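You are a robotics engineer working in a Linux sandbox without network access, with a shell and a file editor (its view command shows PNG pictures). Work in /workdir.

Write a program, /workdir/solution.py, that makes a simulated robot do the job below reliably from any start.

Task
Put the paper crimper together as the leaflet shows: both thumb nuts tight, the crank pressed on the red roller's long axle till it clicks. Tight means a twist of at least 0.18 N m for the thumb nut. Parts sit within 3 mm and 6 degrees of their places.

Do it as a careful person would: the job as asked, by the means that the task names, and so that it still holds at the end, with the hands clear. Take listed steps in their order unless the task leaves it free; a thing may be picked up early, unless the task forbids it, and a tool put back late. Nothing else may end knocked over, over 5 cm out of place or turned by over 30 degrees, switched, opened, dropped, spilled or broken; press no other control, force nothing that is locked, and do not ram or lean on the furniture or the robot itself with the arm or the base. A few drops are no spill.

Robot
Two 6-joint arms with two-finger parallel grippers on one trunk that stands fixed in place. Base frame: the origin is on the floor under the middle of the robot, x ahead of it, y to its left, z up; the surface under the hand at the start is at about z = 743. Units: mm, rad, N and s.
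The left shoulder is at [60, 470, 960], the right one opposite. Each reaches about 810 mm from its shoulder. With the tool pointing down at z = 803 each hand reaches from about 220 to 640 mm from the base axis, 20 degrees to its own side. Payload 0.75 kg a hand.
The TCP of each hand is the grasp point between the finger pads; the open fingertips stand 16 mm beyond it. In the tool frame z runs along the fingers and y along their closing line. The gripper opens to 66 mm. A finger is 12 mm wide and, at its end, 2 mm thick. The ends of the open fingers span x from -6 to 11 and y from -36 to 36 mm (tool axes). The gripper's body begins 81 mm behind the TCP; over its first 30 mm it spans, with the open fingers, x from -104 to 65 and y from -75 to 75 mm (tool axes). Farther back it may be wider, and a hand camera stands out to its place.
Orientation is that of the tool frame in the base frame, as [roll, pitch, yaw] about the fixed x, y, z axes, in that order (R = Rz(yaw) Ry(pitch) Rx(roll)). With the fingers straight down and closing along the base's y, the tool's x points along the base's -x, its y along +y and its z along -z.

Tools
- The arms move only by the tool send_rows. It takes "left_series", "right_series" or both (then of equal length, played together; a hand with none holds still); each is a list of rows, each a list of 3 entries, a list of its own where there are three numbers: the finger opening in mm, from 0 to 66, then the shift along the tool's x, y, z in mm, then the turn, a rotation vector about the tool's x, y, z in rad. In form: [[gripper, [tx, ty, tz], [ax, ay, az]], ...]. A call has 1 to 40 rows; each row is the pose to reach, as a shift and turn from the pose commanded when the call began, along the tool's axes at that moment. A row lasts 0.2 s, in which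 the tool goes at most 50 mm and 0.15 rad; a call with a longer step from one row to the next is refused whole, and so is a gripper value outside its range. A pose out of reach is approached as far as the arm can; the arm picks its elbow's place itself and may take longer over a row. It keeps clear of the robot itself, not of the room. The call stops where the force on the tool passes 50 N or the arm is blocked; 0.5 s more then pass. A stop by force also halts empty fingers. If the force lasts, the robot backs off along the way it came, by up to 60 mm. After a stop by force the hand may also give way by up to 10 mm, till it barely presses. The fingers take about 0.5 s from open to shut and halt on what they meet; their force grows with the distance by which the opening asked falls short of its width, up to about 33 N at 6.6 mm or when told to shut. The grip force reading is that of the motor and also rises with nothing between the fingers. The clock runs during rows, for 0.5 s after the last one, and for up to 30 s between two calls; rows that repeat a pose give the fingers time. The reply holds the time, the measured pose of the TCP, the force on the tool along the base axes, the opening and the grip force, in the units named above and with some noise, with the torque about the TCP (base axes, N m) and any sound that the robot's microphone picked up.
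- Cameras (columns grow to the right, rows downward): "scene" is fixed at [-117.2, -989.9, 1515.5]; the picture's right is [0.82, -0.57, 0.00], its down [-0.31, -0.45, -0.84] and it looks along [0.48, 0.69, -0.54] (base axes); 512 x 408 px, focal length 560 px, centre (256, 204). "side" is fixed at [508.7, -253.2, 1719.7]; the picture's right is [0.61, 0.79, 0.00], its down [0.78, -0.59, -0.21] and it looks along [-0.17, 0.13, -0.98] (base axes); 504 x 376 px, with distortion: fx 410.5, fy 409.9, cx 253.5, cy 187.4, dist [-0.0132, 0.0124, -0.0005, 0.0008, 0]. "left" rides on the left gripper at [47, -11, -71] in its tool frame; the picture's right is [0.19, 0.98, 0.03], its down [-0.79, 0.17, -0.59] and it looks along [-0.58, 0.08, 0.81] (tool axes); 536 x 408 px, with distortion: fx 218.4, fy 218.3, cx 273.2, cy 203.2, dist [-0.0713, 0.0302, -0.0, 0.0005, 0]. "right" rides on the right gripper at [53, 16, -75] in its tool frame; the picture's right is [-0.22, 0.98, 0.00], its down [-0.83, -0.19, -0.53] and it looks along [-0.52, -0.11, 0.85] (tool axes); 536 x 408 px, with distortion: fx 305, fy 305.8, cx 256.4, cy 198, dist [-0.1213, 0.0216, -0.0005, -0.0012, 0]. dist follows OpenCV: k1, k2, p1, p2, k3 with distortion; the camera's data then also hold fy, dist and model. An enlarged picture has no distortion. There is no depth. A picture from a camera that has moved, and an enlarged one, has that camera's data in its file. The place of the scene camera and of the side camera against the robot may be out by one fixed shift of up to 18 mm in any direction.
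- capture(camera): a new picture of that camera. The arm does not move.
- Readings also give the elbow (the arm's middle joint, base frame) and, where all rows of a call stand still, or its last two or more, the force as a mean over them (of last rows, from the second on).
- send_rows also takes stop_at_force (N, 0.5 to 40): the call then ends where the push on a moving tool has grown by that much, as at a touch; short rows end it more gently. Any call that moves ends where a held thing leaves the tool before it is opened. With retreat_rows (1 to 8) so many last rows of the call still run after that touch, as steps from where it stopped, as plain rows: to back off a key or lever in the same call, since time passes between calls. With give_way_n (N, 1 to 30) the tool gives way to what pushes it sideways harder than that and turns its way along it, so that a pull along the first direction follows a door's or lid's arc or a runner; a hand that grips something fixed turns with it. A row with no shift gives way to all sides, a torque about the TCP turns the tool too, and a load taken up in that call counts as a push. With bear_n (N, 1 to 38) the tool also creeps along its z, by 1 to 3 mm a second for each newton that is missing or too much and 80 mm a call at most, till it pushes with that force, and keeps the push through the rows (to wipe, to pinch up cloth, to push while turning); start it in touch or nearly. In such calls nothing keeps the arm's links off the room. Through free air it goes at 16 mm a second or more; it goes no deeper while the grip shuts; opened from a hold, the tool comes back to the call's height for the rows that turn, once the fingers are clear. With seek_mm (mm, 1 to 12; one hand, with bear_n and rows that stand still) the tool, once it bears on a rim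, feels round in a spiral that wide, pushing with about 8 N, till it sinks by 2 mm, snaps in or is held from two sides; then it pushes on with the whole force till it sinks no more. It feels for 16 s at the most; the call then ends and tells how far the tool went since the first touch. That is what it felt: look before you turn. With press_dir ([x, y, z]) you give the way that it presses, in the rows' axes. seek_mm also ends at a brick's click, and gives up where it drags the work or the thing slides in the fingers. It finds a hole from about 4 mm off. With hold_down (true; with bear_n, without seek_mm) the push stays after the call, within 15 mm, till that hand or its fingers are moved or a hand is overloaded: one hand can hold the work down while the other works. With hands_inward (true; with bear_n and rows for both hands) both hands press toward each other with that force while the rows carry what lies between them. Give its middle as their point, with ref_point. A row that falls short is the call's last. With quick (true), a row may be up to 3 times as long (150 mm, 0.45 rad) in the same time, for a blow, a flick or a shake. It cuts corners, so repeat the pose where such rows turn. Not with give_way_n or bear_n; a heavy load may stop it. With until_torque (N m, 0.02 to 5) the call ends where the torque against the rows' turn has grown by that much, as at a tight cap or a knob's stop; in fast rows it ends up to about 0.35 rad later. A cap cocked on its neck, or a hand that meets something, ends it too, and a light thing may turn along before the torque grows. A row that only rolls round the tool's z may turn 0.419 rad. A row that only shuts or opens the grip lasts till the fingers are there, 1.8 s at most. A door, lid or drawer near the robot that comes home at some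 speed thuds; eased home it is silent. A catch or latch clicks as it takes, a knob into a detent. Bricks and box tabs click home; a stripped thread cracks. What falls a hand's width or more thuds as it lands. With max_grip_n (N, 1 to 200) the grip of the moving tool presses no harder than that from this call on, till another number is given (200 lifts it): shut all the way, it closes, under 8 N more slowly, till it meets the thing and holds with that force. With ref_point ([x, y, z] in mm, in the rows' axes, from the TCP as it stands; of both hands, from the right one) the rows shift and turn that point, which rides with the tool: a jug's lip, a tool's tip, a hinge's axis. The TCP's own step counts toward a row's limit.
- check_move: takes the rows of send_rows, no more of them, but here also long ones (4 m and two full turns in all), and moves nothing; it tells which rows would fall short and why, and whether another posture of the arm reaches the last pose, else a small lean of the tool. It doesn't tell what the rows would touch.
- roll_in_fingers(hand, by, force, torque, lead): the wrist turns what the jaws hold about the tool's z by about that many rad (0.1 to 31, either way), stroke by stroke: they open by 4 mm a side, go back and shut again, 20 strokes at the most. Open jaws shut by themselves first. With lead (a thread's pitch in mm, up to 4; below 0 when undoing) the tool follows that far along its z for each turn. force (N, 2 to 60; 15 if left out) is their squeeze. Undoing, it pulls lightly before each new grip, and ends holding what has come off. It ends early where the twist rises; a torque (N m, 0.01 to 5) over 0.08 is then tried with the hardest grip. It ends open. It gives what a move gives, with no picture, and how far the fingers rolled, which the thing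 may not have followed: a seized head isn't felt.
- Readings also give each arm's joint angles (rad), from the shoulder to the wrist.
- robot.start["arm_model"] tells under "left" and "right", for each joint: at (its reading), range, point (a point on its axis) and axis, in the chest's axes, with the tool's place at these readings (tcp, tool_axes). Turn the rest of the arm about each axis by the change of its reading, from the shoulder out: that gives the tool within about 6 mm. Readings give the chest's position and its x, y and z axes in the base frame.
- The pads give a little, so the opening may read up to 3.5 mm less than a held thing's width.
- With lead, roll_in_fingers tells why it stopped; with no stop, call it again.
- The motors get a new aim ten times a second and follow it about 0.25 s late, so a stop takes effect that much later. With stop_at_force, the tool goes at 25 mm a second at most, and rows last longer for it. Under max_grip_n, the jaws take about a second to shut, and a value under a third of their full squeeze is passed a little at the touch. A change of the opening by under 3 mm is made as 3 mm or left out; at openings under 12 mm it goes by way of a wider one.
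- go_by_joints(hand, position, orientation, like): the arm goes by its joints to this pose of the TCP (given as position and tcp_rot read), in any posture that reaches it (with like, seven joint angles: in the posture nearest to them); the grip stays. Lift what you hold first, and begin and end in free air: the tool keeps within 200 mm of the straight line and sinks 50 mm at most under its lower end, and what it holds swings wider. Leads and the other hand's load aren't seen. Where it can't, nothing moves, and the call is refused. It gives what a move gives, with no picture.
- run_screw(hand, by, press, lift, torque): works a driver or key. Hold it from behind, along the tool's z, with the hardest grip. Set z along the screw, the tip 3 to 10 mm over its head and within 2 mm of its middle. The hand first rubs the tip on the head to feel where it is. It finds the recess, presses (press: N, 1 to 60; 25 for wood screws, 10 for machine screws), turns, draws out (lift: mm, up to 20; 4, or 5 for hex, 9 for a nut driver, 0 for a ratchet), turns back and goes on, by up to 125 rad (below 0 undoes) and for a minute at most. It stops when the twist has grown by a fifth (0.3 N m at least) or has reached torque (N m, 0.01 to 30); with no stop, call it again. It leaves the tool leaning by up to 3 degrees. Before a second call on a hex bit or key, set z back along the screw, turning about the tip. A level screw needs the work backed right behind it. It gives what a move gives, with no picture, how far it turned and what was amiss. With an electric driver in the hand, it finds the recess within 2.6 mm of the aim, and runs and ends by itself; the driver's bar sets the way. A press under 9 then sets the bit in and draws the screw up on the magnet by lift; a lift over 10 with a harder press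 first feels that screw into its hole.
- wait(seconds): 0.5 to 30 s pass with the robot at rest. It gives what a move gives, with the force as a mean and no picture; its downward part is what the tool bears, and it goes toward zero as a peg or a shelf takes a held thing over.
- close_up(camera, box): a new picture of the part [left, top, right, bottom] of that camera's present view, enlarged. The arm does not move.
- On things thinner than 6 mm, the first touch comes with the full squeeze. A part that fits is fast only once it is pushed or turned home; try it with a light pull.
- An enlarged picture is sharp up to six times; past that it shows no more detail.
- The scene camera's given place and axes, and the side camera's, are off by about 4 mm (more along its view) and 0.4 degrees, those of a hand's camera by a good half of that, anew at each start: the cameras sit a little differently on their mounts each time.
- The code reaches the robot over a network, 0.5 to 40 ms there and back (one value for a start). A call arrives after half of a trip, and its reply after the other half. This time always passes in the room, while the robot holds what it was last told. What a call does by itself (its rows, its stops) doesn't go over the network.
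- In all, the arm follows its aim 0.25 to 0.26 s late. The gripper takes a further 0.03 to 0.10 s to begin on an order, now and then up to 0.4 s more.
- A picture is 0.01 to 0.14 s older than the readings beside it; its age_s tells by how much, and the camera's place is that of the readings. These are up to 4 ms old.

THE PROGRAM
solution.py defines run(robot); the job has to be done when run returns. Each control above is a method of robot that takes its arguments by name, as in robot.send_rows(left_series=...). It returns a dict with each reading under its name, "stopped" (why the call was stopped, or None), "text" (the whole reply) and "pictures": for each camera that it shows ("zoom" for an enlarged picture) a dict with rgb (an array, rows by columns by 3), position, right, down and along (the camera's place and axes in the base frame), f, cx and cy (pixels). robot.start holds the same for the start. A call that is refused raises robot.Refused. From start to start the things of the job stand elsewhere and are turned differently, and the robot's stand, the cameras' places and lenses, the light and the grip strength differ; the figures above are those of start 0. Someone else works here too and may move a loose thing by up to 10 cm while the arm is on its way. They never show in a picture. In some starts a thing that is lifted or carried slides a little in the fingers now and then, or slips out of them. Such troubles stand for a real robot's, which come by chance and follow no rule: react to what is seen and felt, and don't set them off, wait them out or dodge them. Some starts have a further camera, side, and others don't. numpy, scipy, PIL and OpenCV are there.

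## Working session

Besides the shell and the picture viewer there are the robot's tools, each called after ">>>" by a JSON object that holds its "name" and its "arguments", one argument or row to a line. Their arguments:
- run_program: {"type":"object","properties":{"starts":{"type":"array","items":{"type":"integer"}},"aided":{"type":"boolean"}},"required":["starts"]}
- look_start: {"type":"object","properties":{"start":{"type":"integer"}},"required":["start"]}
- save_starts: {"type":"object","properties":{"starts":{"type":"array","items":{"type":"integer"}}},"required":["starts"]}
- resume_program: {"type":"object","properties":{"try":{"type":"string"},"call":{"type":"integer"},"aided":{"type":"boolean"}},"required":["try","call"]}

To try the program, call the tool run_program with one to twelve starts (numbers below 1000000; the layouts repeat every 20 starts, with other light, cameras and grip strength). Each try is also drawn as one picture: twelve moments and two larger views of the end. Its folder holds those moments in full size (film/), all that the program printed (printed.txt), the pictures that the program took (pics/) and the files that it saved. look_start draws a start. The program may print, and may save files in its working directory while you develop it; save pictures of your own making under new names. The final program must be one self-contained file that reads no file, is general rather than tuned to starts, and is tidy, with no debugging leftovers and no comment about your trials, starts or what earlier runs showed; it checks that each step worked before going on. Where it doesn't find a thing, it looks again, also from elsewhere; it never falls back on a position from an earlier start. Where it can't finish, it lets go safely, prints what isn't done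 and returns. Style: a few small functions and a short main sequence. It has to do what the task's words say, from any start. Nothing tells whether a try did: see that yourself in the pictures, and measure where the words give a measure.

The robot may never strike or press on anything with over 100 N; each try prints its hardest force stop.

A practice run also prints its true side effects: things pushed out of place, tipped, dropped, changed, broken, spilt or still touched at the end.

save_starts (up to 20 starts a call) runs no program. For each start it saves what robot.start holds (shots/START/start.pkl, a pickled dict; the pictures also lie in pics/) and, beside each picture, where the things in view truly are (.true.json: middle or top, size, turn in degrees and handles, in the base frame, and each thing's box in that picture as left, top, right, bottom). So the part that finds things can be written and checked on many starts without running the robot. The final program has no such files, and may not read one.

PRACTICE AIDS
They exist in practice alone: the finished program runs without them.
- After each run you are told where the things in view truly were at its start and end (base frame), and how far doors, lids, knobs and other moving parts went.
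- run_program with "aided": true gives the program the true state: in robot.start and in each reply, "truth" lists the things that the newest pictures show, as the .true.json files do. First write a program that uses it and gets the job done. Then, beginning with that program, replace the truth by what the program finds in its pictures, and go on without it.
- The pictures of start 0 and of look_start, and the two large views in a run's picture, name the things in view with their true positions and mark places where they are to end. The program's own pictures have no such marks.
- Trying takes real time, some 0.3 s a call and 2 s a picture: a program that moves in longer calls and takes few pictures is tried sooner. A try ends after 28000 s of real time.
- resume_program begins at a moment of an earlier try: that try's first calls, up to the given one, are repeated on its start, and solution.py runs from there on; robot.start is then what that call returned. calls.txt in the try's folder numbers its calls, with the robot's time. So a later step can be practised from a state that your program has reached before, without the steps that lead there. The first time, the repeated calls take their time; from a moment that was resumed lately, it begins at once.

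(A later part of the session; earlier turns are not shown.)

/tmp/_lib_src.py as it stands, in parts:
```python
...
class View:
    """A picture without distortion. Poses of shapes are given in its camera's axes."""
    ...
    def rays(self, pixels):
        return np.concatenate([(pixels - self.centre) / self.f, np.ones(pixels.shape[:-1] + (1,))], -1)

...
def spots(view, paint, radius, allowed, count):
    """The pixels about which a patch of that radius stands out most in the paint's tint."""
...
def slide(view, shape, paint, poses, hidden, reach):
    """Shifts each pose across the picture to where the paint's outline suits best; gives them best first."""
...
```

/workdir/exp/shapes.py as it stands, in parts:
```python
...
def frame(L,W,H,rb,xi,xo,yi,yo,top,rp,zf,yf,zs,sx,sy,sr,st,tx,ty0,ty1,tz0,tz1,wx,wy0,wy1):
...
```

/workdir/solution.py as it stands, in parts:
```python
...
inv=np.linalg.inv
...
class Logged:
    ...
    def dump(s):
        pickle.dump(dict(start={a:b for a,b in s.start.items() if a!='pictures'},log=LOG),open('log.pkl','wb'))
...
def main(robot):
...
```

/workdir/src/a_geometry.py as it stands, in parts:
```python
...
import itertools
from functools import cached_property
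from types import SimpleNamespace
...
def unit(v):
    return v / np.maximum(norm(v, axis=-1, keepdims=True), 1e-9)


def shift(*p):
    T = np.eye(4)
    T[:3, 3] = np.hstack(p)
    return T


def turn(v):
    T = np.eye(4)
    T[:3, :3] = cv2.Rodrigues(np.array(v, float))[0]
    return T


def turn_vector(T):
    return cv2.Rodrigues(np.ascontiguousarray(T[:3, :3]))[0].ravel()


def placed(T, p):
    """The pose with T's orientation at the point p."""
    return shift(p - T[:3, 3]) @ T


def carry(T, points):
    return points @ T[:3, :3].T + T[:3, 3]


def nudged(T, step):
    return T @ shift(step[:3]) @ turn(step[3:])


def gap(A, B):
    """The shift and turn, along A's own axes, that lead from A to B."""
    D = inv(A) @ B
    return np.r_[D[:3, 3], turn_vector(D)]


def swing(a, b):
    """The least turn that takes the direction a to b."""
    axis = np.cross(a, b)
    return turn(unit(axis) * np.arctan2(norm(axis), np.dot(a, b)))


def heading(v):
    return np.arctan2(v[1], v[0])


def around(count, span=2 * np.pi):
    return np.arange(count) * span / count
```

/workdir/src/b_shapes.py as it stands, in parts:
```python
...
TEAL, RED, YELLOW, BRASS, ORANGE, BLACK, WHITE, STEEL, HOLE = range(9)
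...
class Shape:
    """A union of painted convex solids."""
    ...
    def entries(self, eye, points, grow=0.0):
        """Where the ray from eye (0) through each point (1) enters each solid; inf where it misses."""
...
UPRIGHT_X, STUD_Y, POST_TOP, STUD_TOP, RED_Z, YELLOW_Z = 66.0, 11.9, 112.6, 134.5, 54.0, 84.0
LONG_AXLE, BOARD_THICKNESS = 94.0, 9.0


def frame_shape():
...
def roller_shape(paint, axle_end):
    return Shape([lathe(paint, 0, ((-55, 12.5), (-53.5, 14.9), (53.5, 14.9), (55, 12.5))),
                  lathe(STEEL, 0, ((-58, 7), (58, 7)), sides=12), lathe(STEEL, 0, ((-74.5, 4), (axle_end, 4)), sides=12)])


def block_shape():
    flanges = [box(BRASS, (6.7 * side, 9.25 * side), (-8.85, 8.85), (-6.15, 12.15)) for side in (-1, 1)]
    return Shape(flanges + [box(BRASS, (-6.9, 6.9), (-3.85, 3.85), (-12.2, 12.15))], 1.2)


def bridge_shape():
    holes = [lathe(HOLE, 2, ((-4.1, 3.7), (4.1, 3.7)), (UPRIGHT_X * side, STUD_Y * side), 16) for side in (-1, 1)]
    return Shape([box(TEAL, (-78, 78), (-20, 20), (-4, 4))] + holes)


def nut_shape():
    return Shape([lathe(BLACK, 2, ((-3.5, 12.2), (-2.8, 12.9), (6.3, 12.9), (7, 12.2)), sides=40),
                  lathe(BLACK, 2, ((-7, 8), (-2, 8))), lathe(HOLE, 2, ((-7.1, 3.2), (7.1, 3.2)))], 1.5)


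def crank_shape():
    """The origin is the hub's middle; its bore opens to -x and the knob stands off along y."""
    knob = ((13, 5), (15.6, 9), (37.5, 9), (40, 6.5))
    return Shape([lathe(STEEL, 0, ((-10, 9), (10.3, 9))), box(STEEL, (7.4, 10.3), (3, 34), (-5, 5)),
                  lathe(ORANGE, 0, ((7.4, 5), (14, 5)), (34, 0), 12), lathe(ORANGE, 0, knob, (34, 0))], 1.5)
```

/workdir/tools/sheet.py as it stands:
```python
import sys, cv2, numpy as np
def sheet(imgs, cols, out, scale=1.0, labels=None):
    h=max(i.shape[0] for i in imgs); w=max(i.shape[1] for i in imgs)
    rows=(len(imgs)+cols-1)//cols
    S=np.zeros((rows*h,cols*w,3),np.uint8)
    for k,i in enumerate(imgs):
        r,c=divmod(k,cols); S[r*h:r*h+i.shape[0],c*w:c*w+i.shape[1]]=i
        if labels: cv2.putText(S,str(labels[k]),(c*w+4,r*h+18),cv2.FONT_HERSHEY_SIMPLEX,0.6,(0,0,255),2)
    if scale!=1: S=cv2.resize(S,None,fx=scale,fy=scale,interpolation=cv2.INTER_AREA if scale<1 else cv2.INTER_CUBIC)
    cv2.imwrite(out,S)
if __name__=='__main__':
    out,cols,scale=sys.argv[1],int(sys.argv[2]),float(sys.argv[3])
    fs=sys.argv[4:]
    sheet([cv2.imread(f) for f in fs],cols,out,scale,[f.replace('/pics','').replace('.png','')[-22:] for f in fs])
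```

```bash
cd /workdir && cat > src/d_filter.py <<'E'
# -------------------------------------------------------------------------------------------------- estimation


class Belief:
    """A Kalman filter over all that is uncertain. Each owner keeps its slice of the vector x."""

    def __init__(self):
        self.x, self.P = np.zeros(0), np.zeros((0, 0))

    def add(self, sigmas):
        at = slice(len(self.x), len(self.x) + len(sigmas))
        self.x, self.P = np.pad(self.x, (0, len(sigmas))), np.pad(self.P, (0, len(sigmas)))
        self.P[at, at] = np.diag(np.square(sigmas))
        return at

    def slope(self, function):
        x, value, columns = self.x, function(), []
        for self.x in x + 2e-4 * np.eye(len(x)):
            columns.append((function() - value) / 2e-4)
        self.x = x
        return np.array(columns).T

    def spread(self, pose):
        """The covariance of pose(), along its own axes."""
        now = pose()
        J = self.slope(lambda: gap(now, pose()))
        return J @ self.P @ J.T

    def learn(self, misfit):
        """Takes in that each entry of misfit() should be zero, give or take one."""
        before = self.x
        for _ in range(2):
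            J = self.slope(misfit)
            gain = self.P @ J.T @ inv(J @ self.P @ J.T + np.eye(len(J)))
            self.x = before + gain @ (J @ (self.x - before) - misfit())
        rest = np.eye(len(self.x)) - gain @ J
        self.P = rest @ self.P @ rest.T + gain @ gain.T

    def replace(self, at, function):
        F = np.eye(len(self.x))
        F[at] = self.slope(function)
        self.x[at], self.P = function(), F @ self.P @ F.T

    def fade(self, at, keep, spread):
        """Keeps only that share of what is known about a slice and fills up with the covariance given."""
        self.x[at] *= keep
        self.P[at] *= keep
        self.P[:, at] *= keep
        self.P[at, at] += (1 - keep ** 2) * spread


def doubt(mm, rad):
    return np.diag(np.square(np.r_[np.ones(3) * mm, np.ones(3) * rad]))


def level_doubt(pose, across, height, yaw, tilt):
    """A pose's covariance that is set apart for the level and the upright directions."""
    up = np.outer(pose[2, :3], pose[2, :3])
    return np.kron(np.diag([across, tilt]) ** 2, np.eye(3) - up) + np.kron(np.diag([height, yaw]) ** 2, up)
E
cat > src/e_arm.py <<'E'
# -------------------------------------------------------------------------------------------------------- arms

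OPEN = 66.0
PLAY = doubt(0.4, 0.003)


def pose_from(x, y, z, position):
    return placed(turn(turn_vector(np.c_[x, y, z])), np.array(position))


class Arm:
    """One arm. Joint angles are the motors' readings; poses are where the hand truly is, as far as that is known."""

    def __init__(self, robot, name, belief):
        self.robot, self.name, self.belief = robot, name, belief
        model = robot.start["arm_model"][name]
        points = np.array([*np.array(model["point"])[[1, 3, 5]], model["tcp"]])
        self.shoulder = points[0] + np.round(robot.start["chest position"])
        self.lengths = norm(np.diff(points, axis=0), axis=1)
        self.offsets = belief.add((0.015, 0.015, 0.025, 0.05, 0.05, 0.05))
        self.flex = belief.add((0.006, 0.006, 0.006))
        self.base = belief.add((3, 3, 3))
        self.mount_error = belief.add((2.5, 2.5, 2.5, 0.006, 0.006, 0.006))
        self.play = belief.add(np.sqrt(PLAY.diagonal()))
        self.q, self.opening = np.zeros(6), OPEN
        self.read(robot.start)
        self.aim = self.q.copy()
        self.lens = robot.start["pictures"][name]
        self.mount = inv(self.links(self.q)[-1]) @ self.camera_reading(self.lens)

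    @staticmethod
    def camera_reading(picture):
        return pose_from(picture["right"], picture["down"], picture["along"], picture["position"])

    def links(self, q):
        """The poses of elbow, wrist and tool."""
        upper, fore, hand = self.lengths
        elbow = shift(self.shoulder) @ turn(q[0] * Z) @ turn(q[1] * Y) @ shift(upper * Z) @ turn(q[2] * Y)
        wrist = elbow @ shift(fore * Z) @ turn(q[3] * Z) @ turn(q[4] * Y)
        return elbow, wrist, wrist @ shift(hand * Z) @ turn(q[5] * Z)

    def solve(self, tool):
        upper, fore, hand = self.lengths
        wrist = tool[:3, 3] - hand * tool[:3, 2] - self.shoulder
        bend = np.arccos(np.clip((wrist @ wrist - upper ** 2 - fore ** 2) / (2 * upper * fore), -1, 1))
        lean = np.arccos(unit(wrist)[2]) - np.arctan2(fore * np.sin(bend), upper + fore * np.cos(bend))
        R = (turn(heading(wrist) * Z) @ turn((lean + bend) * Y)).T @ tool
        return np.array([heading(wrist), lean, bend, heading(R[:, 2]), np.arccos(R[2, 2]), np.arctan2(R[2, 1], -R[2, 0])])

    def joint_errors(self, q):
        loads = np.sin([q[1], q[1] + q[2], q[1] + q[2] + q[4]]) * self.belief.x[self.flex]
        return self.belief.x[self.offsets] + (0, loads[0], loads[1], 0, loads[2], 0)

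    def pose(self, q=None):
        q, x = self.q if q is None else q, self.belief.x
        return nudged(shift(x[self.base]) @ self.links(q + self.joint_errors(q))[-1], x[self.play])

    def angles(self, pose):
        q = self.solve(nudged(shift(-self.belief.x[self.base]) @ pose, -self.belief.x[self.play]))
        return q - self.joint_errors(q - self.joint_errors(q))

    def eye(self):
        """The camera's pose in the tool's axes."""
        return nudged(self.mount, self.belief.x[self.mount_error])

    def camera(self):
        return self.pose() @ self.eye()

    def note(self, tool):
        q = self.solve(tool)
        self.belief.fade(self.play, np.exp(-norm(q - self.q) / 0.7), PLAY)
        self.q = q

    def read(self, reply):
        roll, pitch, yaw = reply[self.name + "_tcp_rot"]
        self.note(shift(reply[self.name + "_position"]) @ turn(yaw * Z) @ turn(pitch * Y) @ turn(roll * X))
        self.width = reply[self.name + "_gripper_width"]
        return reply

    def zoom(self, points):
        """A close-up that takes in these points, given in the camera's axes."""
        size, (k1, k2, *_) = np.array(self.lens["rgb"].shape[1::-1]), self.lens.get("dist", (0, 0))
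        flat = points[:, :2] / np.maximum(points[:, 2:], 1)
        r2 = np.minimum((flat ** 2).sum(1, keepdims=True), 2)
        pixels = np.clip((self.lens["cx"], self.lens["cy"]) + self.lens["f"] * flat * (1 + k1 * r2 + k2 * r2 ** 2), 0, size)
        half = size * max((np.ptp(pixels, axis=0) / size).max(), 1 / 6) / 2
        middle = np.clip((pixels.min(0) + pixels.max(0)) / 2, half, size - half)
        box = np.r_[middle - half, middle + half].round().astype(int).tolist()
        picture = self.robot.close_up(camera=self.name, box=box)["pictures"]["zoom"]
        self.note(self.camera_reading(picture) @ inv(self.mount))
        return View(picture)

    def send(self, aims, **options):
        """Plays a list of joint aims as rows; tells whether they ran to their end."""
        for first in range(0, len(aims), 40):
            back = inv(self.links(self.aim)[-1])
            steps = [back @ self.links(q)[-1] for q in aims[first:first + 40]]
            rows = [[float(self.opening), T[:3, 3].tolist(), turn_vector(T).tolist()] for T in steps]
            if self.read(self.robot.send_rows(**{self.name + "_series": rows}, **options))["stopped"]:
                self.aim = self.q.copy()
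                return False
            self.aim = aims[first + len(rows) - 1]
        return True

    def rows_between(self, start, end, pace=1.0):
        """Joint aims from start to end, short enough for one row each."""
        tools = [self.links(q)[-1] for q in np.linspace(start, end, 6)]
        steps = np.array([gap(A, B) for A, B in zip(tools, tools[1:])])
        count = 5 * max(norm(steps[:, :3], axis=1).max() / 44, norm(steps[:, 3:], axis=1).max() / 0.14) / pace
        return list(np.linspace(start, end, int(count) + 2)[1:])

    def move(self, *stops, pace=1.0, **options):
        """Goes straight through these joint angles."""
        stops = [self.aim, *stops]
        rows = [q for start, end in zip(stops, stops[1:]) for q in self.rows_between(start, end, pace)]
        return self.send(rows + rows[-1:], **options)

    def grip(self, opening, **options):
        self.opening = opening
        self.send([self.aim] * 2, **options)


def within_reach(q):
    return abs(q[0]) < 2 and -1.2 < q[1] < 1.38 and 0.42 < q[2] < 2.6 and abs(q[3]) < 1.3 and 0.45 < q[4] < 2.1 and abs(q[5]) < 2.95
E
cat > src/f_parts.py <<'E'
# ------------------------------------------------------------------------------------------------------- parts


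class Part:
    """A piece of the kit. Its pose is estimated against what bears it: the board, a hand or the frame."""

    def __init__(self, belief, name, kind):
        self.belief, self.name, self.kind, self.shape = belief, name, kind, kind.shape
        self.error = belief.add(np.zeros(6))
        self.bearer = self.offset = None

    def pose(self):
        return self.bearer.pose() @ nudged(self.offset, self.belief.x[self.error])

    def assume(self, bearer, pose, spread):
        self.bearer, self.offset = bearer, inv(bearer.pose()) @ pose
        self.belief.fade(self.error, 0, spread)

    def loosen(self, spread):
        self.belief.P[self.error, self.error] += spread

    def pass_to(self, bearer, spread):
        offset = inv(bearer.pose()) @ self.pose()
        self.belief.replace(self.error, lambda: gap(offset, inv(bearer.pose()) @ self.pose()))
        self.bearer, self.offset = bearer, offset
        self.loosen(spread)


def kind(shape, paint, patch, heart=(0, 0, 0), faces=(Z,), yaws=around(24), spin=None):
    """How a part is found: by a patch of paint about its heart, lying with one of faces up, at one of yaws."""
    return SimpleNamespace(**locals())


FRAME = kind(frame_shape(), TEAL, 45, heart=(0, 0, 30))
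RED_ROLLER = kind(roller_shape(RED, LONG_AXLE), RED, 18, spin=0)
YELLOW_ROLLER = kind(roller_shape(YELLOW, 74.5), YELLOW, 18, yaws=around(12, np.pi), spin=0)
BLOCK = kind(block_shape(), BRASS, 11, faces=(Z, X, -X, Y, -Y), yaws=around(8, np.pi))
BRIDGE = kind(bridge_shape(), TEAL, 25, yaws=around(16, np.pi))
NUT = kind(nut_shape(), BLACK, 13, yaws=(0,), spin=2)
CRANK = kind(crank_shape(), ORANGE, 11, heart=(26, 34, 0), faces=(Z, -Z), yaws=around(16))
E
cat >> src/b_shapes.py <<'E'


def finger_solids(width, profile):
    """Both fingers; profile lists (place along the tool's z, half width, thickness)."""
    return [(BLACK, np.array([(FINGER_X + x * half, side * (width / 2 + y * thick), z)
                              for z, half, thick in profile for x in (-1, 1) for y in (0, 1)])) for side in (-1, 1)]


@lru_cache
def hand_shape(width):
    body = [box(BLACK, (-28, 28), (-75, 75), (-102, -76)), box(BLACK, (-104, -20), (-25, 25), (-150, -98)),
            box(BLACK, (-35, 35), (-35, 35), (-235, -100))]
    return Shape(finger_solids(width, ((16, 6, 2.5), (-45, 28, 29), (-78, 22, 29))) + body)
E
python3 - <<'E'
import re
p='/workdir/src/a_geometry.py'; s=open(p).read()
s=s.replace("from functools import cached_property","from functools import cached_property, lru_cache"); open(p,'w').write(s)
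p='/workdir/src/b_shapes.py'; s=open(p).read()
s=s.replace("LONG_AXLE, BOARD_THICKNESS = 94.0, 9.0\n","LONG_AXLE, BOARD_THICKNESS = 94.0, 9.0\nFINGER_X = 3.0\n"); open(p,'w').write(s)
E
cat > src/g_bench.py <<'E'
# ------------------------------------------------------------------------------------------------------- bench


class Bench:
    """All that is known about the work place. As a bearer of parts it stands for the board's top."""

    def __init__(self, robot):
        self.robot, self.belief = robot, Belief()
        self.left, self.right = self.arms = [Arm(robot, name, self.belief) for name in ("left", "right")]
        self.errors = self.belief.add((0.025, 8))
        kinds = {"frame": FRAME, "red roller": RED_ROLLER, "yellow roller": YELLOW_ROLLER, "bridge": BRIDGE, "crank": CRANK,
                 "first block": BLOCK, "second block": BLOCK, "first nut": NUT, "second nut": NUT}
        self.parts = [Part(self.belief, *item) for item in kinds.items()]
        self.frame, self.red, self.yellow, self.bridge, self.crank = self.parts[:5]
        self.blocks, self.nuts = self.parts[5:7], self.parts[7:]

    def scale(self):
        return 0.96 + self.belief.x[self.errors][0]

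    def pose(self):
        return shift(0, 0, 750 + self.belief.x[self.errors][1])

    def sized(self, pose):
        return pose @ np.diag([self.scale()] * 3 + [1])

    def seen_from(self, arm, pose):
        """A pose in the camera's axes, measured in the kit's own millimetres."""
        T = inv(arm.camera()) @ pose
        return placed(T, T[:3, 3] / self.scale())

    def bodies(self, *but):
        parts = [(part.shape, self.sized(part.pose())) for part in self.parts if part.bearer and part not in but]
        return parts + [(hand_shape(round(arm.width)), arm.pose()) for arm in self.arms if arm not in but]

    def cover(self, arm, *but):
        """A test of which points, as seen_from gives them, lie behind something."""
        camera = self.sized(arm.camera())
        bodies = [(shape, inv(pose) @ camera) for shape, pose in self.bodies(*but)]

        def hidden(points):
            found = np.zeros(len(points), bool)
            for shape, T in bodies:
                eye, ends = T[:3, 3], carry(T, points)
                near = norm(np.cross(unit(ends - eye), eye), axis=1) < shape.radius + 2
                if near.any():
                    found[near] |= shape.entries(eye, ends[near], 1.0).min(1) < 1
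            return found
        return hidden

    def take_in(self, relative, found, expected, spread):
        """Learns from a fit of the pose relative() that began with this expectation."""
        values, axes = np.linalg.eigh(found.information)
        weights = axes.T[values > 1e-4] * np.sqrt(values[values > 1e-4, None])
        pull = np.linalg.pinv(weights.T) @ np.linalg.solve(spread, gap(expected, found.pose))
        self.belief.learn(lambda: weights @ gap(found.pose, relative()) - pull)

    def track(self, arm, part, view=None):
        """Measures a part that is close to where it is believed to be; tells whether it is there."""
        def relative():
            return self.seen_from(arm, part.pose())
        expected, tight = relative(), self.belief.spread(relative)
        slack = doubt(2, 0.06) if part.bearer in self.arms else level_doubt(part.pose(), 3, 0.3, 0.06, 0.005)
        spread, corners = tight + slack, carry(expected, part.shape.corners)
        blur = np.sqrt(np.trace(spread[:3, :3]) / 3)
        view = view or arm.zoom(np.vstack([corners + (2 * blur + 5) * side for side in (X, -X, Y, -Y)]))
        found = fit(view, part.shape, expected, expected, spread, self.cover(arm, part), 0.6 * blur * view.f / expected[2, 3])
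        if found.met < 0.45 or found.shown < 0.2:
            return False
        if part.kind.spin is not None:
            found.information[3 + part.kind.spin] = found.information[:, 3 + part.kind.spin] = 0
        off = gap(expected, found.pose)
        if off @ np.linalg.solve(np.eye(6) + found.information @ tight, found.information @ off) > 40:
            part.loosen(slack + np.outer(off, off))
        self.take_in(relative, found, expected, spread)
        return True

    def examine(self, arm, part, point, radius):
        """Looks closely for a part whose heart is within radius of the point; tells whether it is there."""
        kind, camera, hidden = part.kind, arm.camera(), self.cover(arm, part)
        middle = self.seen_from(arm, shift(point))[:3, 3]
        view = arm.zoom(middle + (norm(part.shape.corners - kind.heart, axis=1).max() + radius) * np.array([X, -X, Y, -Y]))
        px, fits = view.f / middle[2], []

        def allowed(pixels):
            return ~hidden(view.rays(pixels) * middle[2]) & (norm(pixels - view.pixels(middle), axis=1) < px * (radius + kind.patch))
        for pixel in spots(view, kind.paint, kind.patch * px, allowed, 2):
            heart = carry(self.sized(camera), unit(view.rays(pixel)) * norm(middle))
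            poses = [self.seen_from(arm, shift(heart) @ turn(yaw * Z) @ face_up(face)) @ shift(-np.array(kind.heart))
                     for face in kind.faces for yaw in kind.yaws]
            reach = px * (0.45 * part.shape.radius if kind.paint < BRASS else 7)
            for _, T in slide(view, part.shape, kind.paint, poses, hidden, reach)[:4]:
                spread = level_doubt(camera @ T, 10, 10, 0.3, 0.07)
                fits.append(fit(view, part.shape, T, T, spread, hidden, 0.05 * part.shape.radius * px + 1))
        best = max(fits, key=lambda found: found.met, default=None)
        if best is None or best.met < 0.5:
            return False
        pose = camera @ placed(best.pose, best.pose[:3, 3] * self.scale())
        self.lay(part, pose)
        self.take_in(lambda: self.seen_from(arm, part.pose()), best, best.pose, np.eye(6))
        return True

    def lay(self, part, pose):
        """Takes a part to rest on the board about at that pose."""
        face = max(part.kind.faces, key=lambda face: pose[2, :3] @ face)
        pose = placed(swing(pose[:3, :3] @ face, Z) @ pose, pose[:3, 3])
        pose[2, 3] = self.pose()[2, 3] - self.scale() * (part.shape.corners @ face).min()
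        part.assume(self, pose, level_doubt(pose, 50, 0.2, 0.5, 0.002) if part is self.frame else level_doubt(pose, 50, 5, 0.5, 0.05))
E
cat >> src/a_geometry.py <<'E'


def face_up(face):
    return turn(np.pi * X) if face[2] < -0.999 else swing(face, Z)
E
cat > tools/dev.py <<'E'


# ---- development logging
import pickle as _pk, time as _tm, traceback as _tb
np.set_printoptions(precision=2, suppress=True, linewidth=200, legacy='1.25')
_LOG=[]; _FITS=[]; _TXT=open('log.txt','w'); _G={}
def say(*a):
    print(f'[{len(_LOG)}]',*a,file=_TXT,flush=True)
class _Logged:
    def __init__(s,robot): s.r=robot; s.start=robot.start; s.Refused=robot.Refused
    def __getattr__(s,n):
        def f(**k):
            r=getattr(s.r,n)(**k)
            e={a:b for a,b in r.items() if a!='pictures'}
            e['pictures']={c:{a:b for a,b in p.items() if a!='rgb'} for c,p in r.get('pictures',{}).items()}
            _LOG.append(dict(call=n,args=k,reply=e,cpu=_tm.process_time()))
            for p in r.get('pictures',{}).values(): p['call']=len(_LOG)
            if r.get('truth'): _G['truth']=r['truth']
            _G['last']=r
            extra=[l for l in r['text'].split('\n') if not l.startswith(('time_s','left_','right_','chest','left joints','right joints','truth'))]
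            if n not in('close_up','capture') and extra: say(n,'|'.join(extra)[:500])
            return r
        return f
_vi=View.__init__
def _vinit(s,p): _vi(s,p); s.call=p.get('call')
View.__init__=_vinit
_fit0=fit
def fit(view,shape,start,expected,spread,hidden,width):
    f=_fit0(view,shape,start,expected,spread,hidden,width)
    b=_G.get('bench'); name=next((p.name for p in b.parts if p.shape is shape),'other') if b else '?'
    f.rec=dict(call=view.call,name=name,expected=expected,spread=spread,pose=f.pose,met=f.met,shown=f.shown,width=width,bodies=getattr(hidden,'bodies',[]),used=False)
    _FITS.append(f.rec); _G['fit']=f
    return f
_cov=Bench.cover
def _cover(s,arm,*but):
    h=_cov(s,arm,*but); cam=s.sized(arm.camera())
    h.bodies=[(p.name,inv(s.sized(p.pose()))@cam) for p in s.parts if p.bearer and p not in but]+[(round(a.width),inv(a.pose())@cam) for a in s.arms if a not in but]
    return h
Bench.cover=_cover
_bi=Bench.__init__
def _binit(s,robot): _G['bench']=s; _bi(s,robot)
Bench.__init__=_binit
_ti=Bench.take_in
def _take(s,relative,found,expected,spread):
    found.rec['used']=True; off=gap(relative(),found.pose); tight=s.belief.spread(relative)
    chi=off@np.linalg.solve(np.eye(6)+found.information@tight,found.information@off)
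    _ti(s,relative,found,expected,spread)
    say(f"   saw {found.rec['name']} met {found.met:.2f} shown {found.shown:.2f} chi {chi:.0f} off",off*[1,1,1,57.3,57.3,57.3],f's {s.scale():.4f}')
Bench.take_in=_take
_tr=Bench.track
def _track(s,arm,part,*a,**k):
    ok=_tr(s,arm,part,*a,**k)
    if not ok: say(f"   MISSED {part.name} by {arm.name} met {_G['fit'].met:.2f} shown {_G['fit'].shown:.2f}")
    return ok
Bench.track=_track
def truth(word,near=None):
    c=[t for t in _G.get('truth',[]) if word in t['name']]
    return min(c,key=lambda t:0 if near is None else norm(np.array(t['centre'])-near)) if c else None
def _wrap(main):
    def run(robot):
        _G['truth']=robot.start.get('truth',[])
        try: main(_Logged(robot))
        except Exception: say(_tb.format_exc()); print('EXC',_tb.format_exc()[-400:])
        finally:
            say('cpu',_tm.process_time())
            st={a:b for a,b in robot.start.items() if a!='pictures'}; st['pictures']={c:{a:b for a,b in p.items() if a!='rgb'} for c,p in robot.start['pictures'].items()}
            _pk.dump(dict(start=st,log=_LOG,fits=_FITS,extra=_G.get('extra')),open('log.pkl','wb'))
    return run
E
cat > tools/build.py <<'E'
import sys,glob
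src='\n\n'.join(open(f).read() for f in sorted(glob.glob('/workdir/src/[a-z]_*.py')))
if len(sys.argv)>1:
    src+=open('/workdir/tools/dev.py').read()
    for f in sys.argv[1:]:
        if f!='dev': src+='\n'+open(f).read()
    src+='\nrun=_wrap(run)\n'
compile(src,'solution.py','exec')
open('/workdir/solution.py','w').write(src)
print(len(src.split('\n')),'lines')
E
cat > exp/common.py <<'E'
DOWN=np.diag([-1.,1,-1,1])
def hand_at(arm,p,roll=0,lean=0,side=0):
    az=heading(p-arm.shoulder)
    return shift(p)@turn(az*Z)@turn(-lean*Y)@turn(side*X)@turn(roll*Z)@DOWN
def park(arm):
    arm.move(arm.angles(hand_at(arm,arm.shoulder+(240,0,110))))
def gaze(b,arm,target,roll,want,dist):
    """a pose from which the camera sees target; want=(lean,side)"""
    best=None
    sight=unit(np.array([-30,0,100.])+np.array([0,-1,0])*arm.eye()[1,3])
    for lean in np.arange(-.3,1.0,.1):
        for d in(dist,dist+50,dist+100):
            R=hand_at(arm,target,roll,lean,want[1]); T=R@shift(-sight*d-arm.eye()[:3,3]); q=arm.angles(T)
            P=carry(T,hand_shape(66).corners)
            if within_reach(q) and P[:,2].min()>915 and P[P[:,2]<1030][:,0].max(initial=0)<620:
                c=abs(lean-want[0])+(d-dist)/400
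                if best is None or c<best[0]: best=c,q
    if best: arm.move(best[1])
    return bool(best)
def calib(b,n=6):
    t=np.array(truth('frame')['centre'])
    for arm in b.arms: park(arm)
    for arm in b.arms:
        for k,(roll,want,dist) in enumerate(((0,(0,0),330),(1.3,(.3,.2),260),(2.4,(.5,0),260),(0,(.5,0),260),(-1.5,(.2,-.3),260),(-.3,(-.1,0),230))[:n]):
            if not gaze(b,arm,t if k==0 else carry(b.frame.pose(),50*Z),roll,want,dist): say('no gaze'); continue
            if k==0:
                old=(b.frame.offset,) if b.frame.bearer else None
                if old: lay=b.lay; b.lay=lambda *a:None
                say('examine',b.examine(arm,b.frame,t-30*Z,50))
                if old: b.lay=lay
            else: b.track(arm,b.frame)
        x=b.belief.x; sd=np.sqrt(b.belief.P.diagonal())
        say(arm.name,'offs',x[arm.offsets]*57.3,'flex',x[arm.flex]*1e3,'base',x[arm.base],'mount',x[arm.mount_error]*[1,1,1,57,57,57],'sd',sd[arm.mount_error]*[1,1,1,57,57,57])
        yield arm
        park(arm)
E
cat > exp/e3.py <<'E'
def run(robot):
    b=Bench(robot); say('true s',truth('board')['size'][0]/840,'top',truth('frame')['foot_top_z']); ex=_G['extra']=[]
    for arm in calib(b):
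        arm.move(arm.angles(hand_at(arm,arm.shoulder+(380,0,0),0,.3)))
        for w in(66,40,18,66):
            if w!=arm.opening: arm.grip(w)
            v=arm.zoom(carry(inv(arm.eye()),np.array([(x,y,z) for x in(-15,20) for y in(-45,45) for z in(-12,22)])))
            ex.append(dict(call=v.call,arm=arm.name,width=arm.width,eye=arm.eye(),mount=arm.mount,spread=b.belief.spread(lambda:inv(arm.eye()))))
    say('board',b.pose()[2,3],'frame',gap(np.eye(4),b.frame.pose()))
E
python3 tools/build.py exp/common.py exp/e3.py && OMP_NUM_THREADS=1 python3 - <<'E'
import sys; sys.path+=['/workdir/tools']
from lib import *
class R: start=pickle.load(open('/workdir/shots/3/start.pkl','rb'))
b=Bench(R); a=b.left
print(a.q,R.start['left_joint angles'],a.pose(),a.mount,a.lengths)
t=time.time(); b.belief.spread(a.camera); print(time.time()-t,len(b.belief.x))
E
```

```text
818 lines
[-0.86  0.24  1.21 -0.    1.71 -0.86] [0.864, 0.045, 0.0, 1.405, 0.002, 1.709, 0.862] [[  -1.      0.     -0.01  298.3 ]
 [   0.      1.      0.01  190.1 ]
 [   0.01    0.01   -1.   1093.7 ]
 [   0.      0.      0.      1.  ]] [[  0.36  -0.75  -0.55  49.01]
 [  0.93   0.3    0.19 -17.47]
 [  0.03  -0.58   0.81 -75.95]
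 [  0.     0.     0.     1.  ]] [305.84 300.   199.73]
0.010265588760375977 104
```

>>> {"name": "run_program", "arguments": {
  "starts": [41,42,43,44,45,46,47,48,49,52,53,54],
  "aided": true
}}

```text
start 41: the program ran to its end; ended at 62 s after 44 calls; force stops 0; side effects: none; picture: runs/006_start41/film.png
truly, at the start (base frame, mm): crimper frame middle [373.0, 33.0, 803.0], turned -165.0 degrees; red fluted roller middle [344.0, 256.0, 754.0], turned -108.0 degrees; yellow fluted roller middle [425.0, 278.0, 754.0], turned 8.0 degrees; bearing block middle [578.0, 14.0, 751.0], turned -130.0 degrees; bearing block middle [356.0, 146.0, 751.0], turned -97.0 degrees; top bridge middle [600.0, -127.0, 751.0], turned 128.0 degrees; thumb nut middle [490.0, -142.0, 746.0], turned -146.0 degrees; thumb nut middle [632.0, -76.0, 746.0], turned 44.0 degrees; hand crank middle [525.0, 273.0, 748.0], turned -54.0 degrees; blue cloth middle [656.0, -811.0, 732.0], its own corners [[428.0, -644.0, 732.0], [490.0, -1040.0, 732.0], [885.0, -978.0, 732.0], [823.0, -582.0, 732.0]], 100% lying open; purple project board middle [460.0, 57.0, 739.0], turned -81.0 degrees
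truly, at the end (base frame, mm): crimper frame middle [373.0, 33.0, 803.0], turned -165.0 degrees; red fluted roller middle [344.0, 256.0, 754.0], turned -108.0 degrees; yellow fluted roller middle [425.0, 278.0, 754.0], turned 8.0 degrees; bearing block middle [578.0, 14.0, 751.0], turned -130.0 degrees; bearing block middle [356.0, 146.0, 751.0], turned -97.0 degrees; top bridge middle [600.0, -127.0, 751.0], turned 128.0 degrees; thumb nut middle [490.0, -142.0, 746.0], turned -146.0 degrees; thumb nut middle [632.0, -76.0, 746.0], turned 44.0 degrees; hand crank middle [525.0, 273.0, 748.0], turned -54.0 degrees

start 42: the program ran to its end; ended at 63 s after 44 calls; force stops 0; side effects: none; picture: runs/006_start42/film.png
truly, at the start (base frame, mm): crimper frame middle [368.0, -196.0, 812.0], turned 56.0 degrees; red fluted roller middle [379.0, 205.0, 761.0], turned -3.0 degrees; yellow fluted roller middle [467.0, 199.0, 761.0], turned 33.0 degrees; bearing block middle [541.0, -27.0, 758.0], turned -132.0 degrees; bearing block middle [237.0, -268.0, 758.0], turned 114.0 degrees; top bridge middle [471.0, -264.0, 758.0], turned 91.0 degrees; thumb nut middle [300.0, 47.0, 753.0], turned -45.0 degrees; thumb nut middle [260.0, -153.0, 753.0], turned -111.0 degrees; hand crank middle [537.0, 182.0, 755.0], turned 141.0 degrees; purple project board middle [427.0, -32.0, 745.0], turned -100.0 degrees
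truly, at the end (base frame, mm): crimper frame middle [368.0, -196.0, 812.0], turned 56.0 degrees; red fluted roller middle [379.0, 205.0, 761.0], turned -3.0 degrees; yellow fluted roller middle [467.0, 199.0, 761.0], turned 33.0 degrees; bearing block middle [541.0, -27.0, 758.0], turned -132.0 degrees; bearing block middle [237.0, -268.0, 758.0], turned 114.0 degrees; top bridge middle [471.0, -264.0, 758.0], turned 91.0 degrees; thumb nut middle [300.0, 47.0, 753.0], turned -45.0 degrees; thumb nut middle [260.0, -153.0, 753.0], turned -111.0 degrees; hand crank middle [537.0, 182.0, 755.0], turned 141.0 degrees

start 43: the program ran to its end; ended at 65 s after 44 calls; force stops 0; side effects: none; picture: runs/006_start43/film.png
truly, at the start (base frame, mm): crimper frame middle [362.0, 81.0, 804.0], turned 104.0 degrees; red fluted roller middle [303.0, 250.0, 755.0], turned 21.0 degrees; yellow fluted roller middle [383.0, 280.0, 755.0], turned 14.0 degrees; bearing block middle [516.0, -163.0, 752.0], turned 123.0 degrees; bearing block middle [454.0, -239.0, 752.0], turned -59.0 degrees; top bridge middle [593.0, -142.0, 752.0], turned 91.0 degrees; thumb nut middle [369.0, -182.0, 747.0], turned 125.0 degrees; thumb nut middle [490.0, -243.0, 747.0], turned 105.0 degrees; hand crank middle [487.0, 311.0, 749.0], turned -148.0 degrees; purple project board middle [440.0, 62.0, 740.0], turned -75.0 degrees; crimper leaflet middle [763.0, 90.0, 865.0], turned -77.0 degrees
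truly, at the end (base frame, mm): crimper frame middle [362.0, 81.0, 804.0], turned 104.0 degrees; red fluted roller middle [303.0, 250.0, 755.0], turned 21.0 degrees; yellow fluted roller middle [383.0, 280.0, 755.0], turned 14.0 degrees; bearing block middle [516.0, -163.0, 752.0], turned 123.0 degrees; bearing block middle [454.0, -239.0, 752.0], turned -59.0 degrees; top bridge middle [593.0, -142.0, 752.0], turned 91.0 degrees; thumb nut middle [369.0, -182.0, 747.0], turned 125.0 degrees; thumb nut middle [490.0, -243.0, 747.0], turned 105.0 degrees; hand crank middle [487.0, 311.0, 749.0], turned -148.0 degrees

start 44: the program ran to its end; ended at 65 s after 44 calls; force stops 0; side effects: none; picture: runs/006_start44/film.png
truly, at the start (base frame, mm): crimper frame middle [424.0, 5.0, 805.0], turned -133.0 degrees; red fluted roller middle [356.0, 230.0, 755.0], turned 7.0 degrees; yellow fluted roller middle [442.0, 241.0, 755.0], turned 0.0 degrees; bearing block middle [461.0, -88.0, 753.0], turned 12.0 degrees; bearing block middle [561.0, -2.0, 753.0], turned 61.0 degrees; top bridge middle [544.0, -208.0, 752.0], turned -89.0 degrees; thumb nut middle [445.0, -293.0, 747.0], turned -79.0 degrees; thumb nut middle [406.0, -294.0, 747.0], turned -144.0 degrees; hand crank middle [555.0, 225.0, 749.0], turned 24.0 degrees; purple project board middle [445.0, 11.0, 740.0], turned -89.0 degrees
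truly, at the end (base frame, mm): crimper frame middle [424.0, 5.0, 805.0], turned -133.0 degrees; red fluted roller middle [356.0, 230.0, 755.0], turned 7.0 degrees; yellow fluted roller middle [442.0, 241.0, 755.0], turned 0.0 degrees; bearing block middle [461.0, -88.0, 753.0], turned 12.0 degrees; bearing block middle [561.0, -2.0, 753.0], turned 61.0 degrees; top bridge middle [544.0, -208.0, 752.0], turned -89.0 degrees; thumb nut middle [445.0, -293.0, 747.0], turned -79.0 degrees; thumb nut middle [406.0, -294.0, 747.0], turned -144.0 degrees; hand crank middle [555.0, 225.0, 749.0], turned 24.0 degrees

start 45: the program ran to its end; ended at 63 s after 44 calls; force stops 0; side effects: none; picture: runs/006_start45/film.png
truly, at the start (base frame, mm): crimper frame middle [449.0, -101.0, 811.0], turned 59.0 degrees; red fluted roller middle [456.0, 128.0, 761.0], turned -8.0 degrees; yellow fluted roller middle [541.0, 116.0, 761.0], turned 57.0 degrees; bearing block middle [331.0, 30.0, 748.0], turned -171.0 degrees; bearing block middle [453.0, -399.0, 759.0], turned -36.0 degrees; top bridge middle [526.0, -337.0, 759.0], turned -104.0 degrees; thumb nut middle [326.0, -360.0, 754.0], turned -70.0 degrees; thumb nut middle [465.0, -337.0, 754.0], turned 172.0 degrees; hand crank middle [626.0, 106.0, 756.0], turned 92.0 degrees; purple project board middle [487.0, -104.0, 747.0], turned -104.0 degrees; crimper leaflet middle [757.0, -224.0, 871.0], turned -102.0 degrees
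truly, at the end (base frame, mm): crimper frame middle [449.0, -101.0, 811.0], turned 59.0 degrees; red fluted roller middle [456.0, 128.0, 761.0], turned -8.0 degrees; yellow fluted roller middle [541.0, 116.0, 761.0], turned 57.0 degrees; bearing block middle [331.0, 30.0, 748.0], turned -171.0 degrees; bearing block middle [453.0, -399.0, 759.0], turned -36.0 degrees; top bridge middle [526.0, -337.0, 759.0], turned -104.0 degrees; thumb nut middle [326.0, -360.0, 754.0], turned -70.0 degrees; thumb nut middle [465.0, -337.0, 754.0], turned 172.0 degrees; hand crank middle [626.0, 106.0, 756.0], turned 92.0 degrees

start 46: the program ran to its end; ended at 64 s after 44 calls; force stops 0; side effects: none; picture: runs/006_start46/film.png
truly, at the start (base frame, mm): crimper frame middle [433.0, -115.0, 823.0], turned 126.0 degrees; red fluted roller middle [355.0, 117.0, 773.0], turned -3.0 degrees; yellow fluted roller middle [442.0, 113.0, 773.0], turned -9.0 degrees; bearing block middle [271.0, -367.0, 770.0], turned 85.0 degrees; bearing block middle [381.0, -338.0, 770.0], turned 148.0 degrees; top bridge middle [484.0, -325.0, 770.0], turned 96.0 degrees; thumb nut middle [240.0, -267.0, 765.0], turned -179.0 degrees; thumb nut middle [232.0, -343.0, 765.0], turned 53.0 degrees; hand crank middle [518.0, 84.0, 767.0], turned 90.0 degrees; purple project board middle [406.0, -114.0, 758.0], turned -99.0 degrees
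truly, at the end (base frame, mm): crimper frame middle [433.0, -115.0, 823.0], turned 126.0 degrees; red fluted roller middle [355.0, 117.0, 773.0], turned -3.0 degrees; yellow fluted roller middle [442.0, 113.0, 773.0], turned -9.0 degrees; bearing block middle [271.0, -367.0, 770.0], turned 85.0 degrees; bearing block middle [381.0, -338.0, 770.0], turned 148.0 degrees; top bridge middle [484.0, -325.0, 770.0], turned 96.0 degrees; thumb nut middle [240.0, -267.0, 765.0], turned -179.0 degrees; thumb nut middle [232.0, -343.0, 765.0], turned 53.0 degrees; hand crank middle [518.0, 84.0, 767.0], turned 90.0 degrees

start 47: the program ran to its end; ended at 65 s after 44 calls; force stops 0; side effects: none; picture: runs/006_start47/film.png
truly, at the start (base frame, mm): crimper frame middle [525.0, 29.0, 820.0], turned 91.0 degrees; red fluted roller middle [338.0, 153.0, 770.0], turned 20.0 degrees; yellow fluted roller middle [418.0, 184.0, 770.0], turned 14.0 degrees; bearing block middle [449.0, -179.0, 768.0], turned -170.0 degrees; bearing block middle [522.0, -150.0, 768.0], turned -101.0 degrees; top bridge middle [595.0, -228.0, 767.0], turned 109.0 degrees; thumb nut middle [590.0, -108.0, 763.0], turned -47.0 degrees; thumb nut middle [366.0, -192.0, 763.0], turned -155.0 degrees; hand crank middle [523.0, 211.0, 765.0], turned -128.0 degrees; purple project board middle [475.0, -35.0, 756.0], turned -75.0 degrees
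truly, at the end (base frame, mm): crimper frame middle [525.0, 29.0, 820.0], turned 91.0 degrees; red fluted roller middle [338.0, 153.0, 770.0], turned 20.0 degrees; yellow fluted roller middle [418.0, 184.0, 770.0], turned 14.0 degrees; bearing block middle [449.0, -179.0, 768.0], turned -170.0 degrees; bearing block middle [522.0, -150.0, 768.0], turned -101.0 degrees; top bridge middle [595.0, -228.0, 767.0], turned 109.0 degrees; thumb nut middle [590.0, -108.0, 763.0], turned -47.0 degrees; thumb nut middle [366.0, -192.0, 763.0], turned -155.0 degrees; hand crank middle [523.0, 211.0, 765.0], turned -128.0 degrees

start 48: the program ran to its end; ended at 63 s after 44 calls; force stops 0; side effects: none; picture: runs/006_start48/film.png
truly, at the start (base frame, mm): crimper frame middle [414.0, -206.0, 815.0], turned 65.0 degrees; red fluted roller middle [367.0, 272.0, 763.0], turned 8.0 degrees; yellow fluted roller middle [456.0, 278.0, 763.0], turned 0.0 degrees; bearing block middle [589.0, -196.0, 761.0], turned -179.0 degrees; bearing block middle [506.0, -51.0, 761.0], turned 132.0 degrees; top bridge middle [533.0, -165.0, 760.0], turned 84.0 degrees; thumb nut middle [379.0, 16.0, 756.0], turned 57.0 degrees; thumb nut middle [302.0, -151.0, 756.0], turned -99.0 degrees; hand crank middle [537.0, 262.0, 757.0], turned 109.0 degrees; purple project board middle [448.0, 43.0, 748.0], turned -92.0 degrees
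truly, at the end (base frame, mm): crimper frame middle [414.0, -206.0, 815.0], turned 65.0 degrees; red fluted roller middle [367.0, 272.0, 763.0], turned 8.0 degrees; yellow fluted roller middle [456.0, 278.0, 763.0], turned 0.0 degrees; bearing block middle [589.0, -196.0, 761.0], turned -179.0 degrees; bearing block middle [506.0, -51.0, 761.0], turned 132.0 degrees; top bridge middle [533.0, -165.0, 760.0], turned 84.0 degrees; thumb nut middle [379.0, 16.0, 756.0], turned 57.0 degrees; thumb nut middle [302.0, -151.0, 756.0], turned -99.0 degrees; hand crank middle [537.0, 262.0, 757.0], turned 109.0 degrees

start 49: the program ran to its end; ended at 65 s after 44 calls; force stops 0; side effects: none; picture: runs/006_start49/film.png
truly, at the start (base frame, mm): crimper frame middle [453.0, -51.0, 815.0], turned -12.0 degrees; red fluted roller middle [377.0, 222.0, 765.0], turned 19.0 degrees; yellow fluted roller middle [292.0, 202.0, 765.0], turned 22.0 degrees; bearing block middle [349.0, -300.0, 762.0], turned 73.0 degrees; bearing block middle [477.0, -177.0, 762.0], turned -39.0 degrees; top bridge middle [528.0, -214.0, 762.0], turned -83.0 degrees; thumb nut middle [294.0, -115.0, 757.0], turned 127.0 degrees; thumb nut middle [346.0, -213.0, 757.0], turned -124.0 degrees; hand crank middle [470.0, 252.0, 759.0], turned 70.0 degrees; purple project board middle [405.0, -7.0, 750.0], turned -83.0 degrees; crimper leaflet middle [682.0, 58.0, 874.0], turned -81.0 degrees
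truly, at the end (base frame, mm): crimper frame middle [453.0, -51.0, 815.0], turned -12.0 degrees; red fluted roller middle [377.0, 222.0, 765.0], turned 19.0 degrees; yellow fluted roller middle [292.0, 202.0, 765.0], turned 22.0 degrees; bearing block middle [349.0, -300.0, 762.0], turned 73.0 degrees; bearing block middle [477.0, -177.0, 762.0], turned -39.0 degrees; top bridge middle [528.0, -214.0, 762.0], turned -83.0 degrees; thumb nut middle [294.0, -115.0, 757.0], turned 127.0 degrees; thumb nut middle [346.0, -213.0, 757.0], turned -124.0 degrees; hand crank middle [470.0, 252.0, 759.0], turned 70.0 degrees

start 52: the program ran to its end; ended at 65 s after 44 calls; force stops 0; side effects: none; picture: runs/006_start52/film.png
truly, at the start (base frame, mm): crimper frame middle [320.0, -46.0, 806.0], turned 80.0 degrees; red fluted roller middle [323.0, 237.0, 755.0], turned 78.0 degrees; yellow fluted roller middle [411.0, 250.0, 755.0], turned 2.0 degrees; bearing block middle [459.0, 141.0, 753.0], turned 121.0 degrees; bearing block middle [445.0, -128.0, 753.0], turned 20.0 degrees; top bridge middle [533.0, -217.0, 752.0], turned 76.0 degrees; thumb nut middle [544.0, 64.0, 747.0], turned -54.0 degrees; thumb nut middle [516.0, -76.0, 747.0], turned -55.0 degrees; hand crank middle [518.0, 255.0, 749.0], turned -73.0 degrees; purple project board middle [420.0, 15.0, 740.0], turned -88.0 degrees
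truly, at the end (base frame, mm): crimper frame middle [320.0, -46.0, 806.0], turned 80.0 degrees; red fluted roller middle [323.0, 237.0, 755.0], turned 78.0 degrees; yellow fluted roller middle [411.0, 250.0, 755.0], turned 2.0 degrees; bearing block middle [459.0, 141.0, 753.0], turned 121.0 degrees; bearing block middle [445.0, -128.0, 753.0], turned 20.0 degrees; top bridge middle [533.0, -217.0, 752.0], turned 76.0 degrees; thumb nut middle [544.0, 64.0, 747.0], turned -54.0 degrees; thumb nut middle [516.0, -76.0, 747.0], turned -55.0 degrees; hand crank middle [518.0, 255.0, 749.0], turned -73.0 degrees

start 53: the program ran to its end; ended at 63 s after 44 calls; force stops 0; side effects: none; picture: runs/006_start53/film.png
truly, at the start (base frame, mm): crimper frame middle [468.0, -23.0, 810.0], turned -83.0 degrees; red fluted roller middle [351.0, 267.0, 759.0], turned 14.0 degrees; yellow fluted roller middle [437.0, 287.0, 759.0], turned 7.0 degrees; bearing block middle [445.0, 107.0, 756.0], turned 122.0 degrees; bearing block middle [378.0, -46.0, 756.0], turned 42.0 degrees; top bridge middle [570.0, -178.0, 756.0], turned 105.0 degrees; thumb nut middle [376.0, -284.0, 751.0], turned -101.0 degrees; thumb nut middle [560.0, -46.0, 751.0], turned 4.0 degrees; hand crank middle [524.0, 316.0, 753.0], turned 97.0 degrees; purple project board middle [464.0, 54.0, 743.0], turned -83.0 degrees
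truly, at the end (base frame, mm): crimper frame middle [468.0, -23.0, 810.0], turned -83.0 degrees; red fluted roller middle [351.0, 267.0, 759.0], turned 14.0 degrees; yellow fluted roller middle [437.0, 287.0, 759.0], turned 7.0 degrees; bearing block middle [445.0, 107.0, 756.0], turned 122.0 degrees; bearing block middle [378.0, -46.0, 756.0], turned 42.0 degrees; top bridge middle [570.0, -178.0, 756.0], turned 105.0 degrees; thumb nut middle [376.0, -284.0, 751.0], turned -101.0 degrees; thumb nut middle [560.0, -46.0, 751.0], turned 4.0 degrees; hand crank middle [524.0, 316.0, 753.0], turned 97.0 degrees

start 54: the program ran to its end; ended at 64 s after 44 calls; force stops 0; side effects: none; picture: runs/006_start54/film.png
truly, at the start (base frame, mm): crimper frame middle [455.0, 18.0, 820.0], turned 175.0 degrees; red fluted roller middle [370.0, 292.0, 769.0], turned -175.0 degrees; yellow fluted roller middle [284.0, 267.0, 769.0], turned 129.0 degrees; bearing block middle [397.0, 182.0, 766.0], turned 142.0 degrees; bearing block middle [512.0, -239.0, 766.0], turned -111.0 degrees; top bridge middle [549.0, -149.0, 765.0], turned -80.0 degrees; thumb nut middle [318.0, 62.0, 761.0], turned 23.0 degrees; thumb nut middle [422.0, -241.0, 761.0], turned -29.0 degrees; hand crank middle [459.0, 286.0, 763.0], turned -161.0 degrees; purple project board middle [412.0, 58.0, 753.0], turned -80.0 degrees
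truly, at the end (base frame, mm): crimper frame middle [455.0, 18.0, 820.0], turned 175.0 degrees; red fluted roller middle [370.0, 292.0, 769.0], turned -175.0 degrees; yellow fluted roller middle [284.0, 267.0, 769.0], turned 129.0 degrees; bearing block middle [397.0, 182.0, 766.0], turned 142.0 degrees; bearing block middle [512.0, -239.0, 766.0], turned -111.0 degrees; top bridge middle [549.0, -149.0, 765.0], turned -80.0 degrees; thumb nut middle [318.0, 62.0, 761.0], turned 23.0 degrees; thumb nut middle [422.0, -241.0, 761.0], turned -29.0 degrees; hand crank middle [459.0, 286.0, 763.0], turned -161.0 degrees
```

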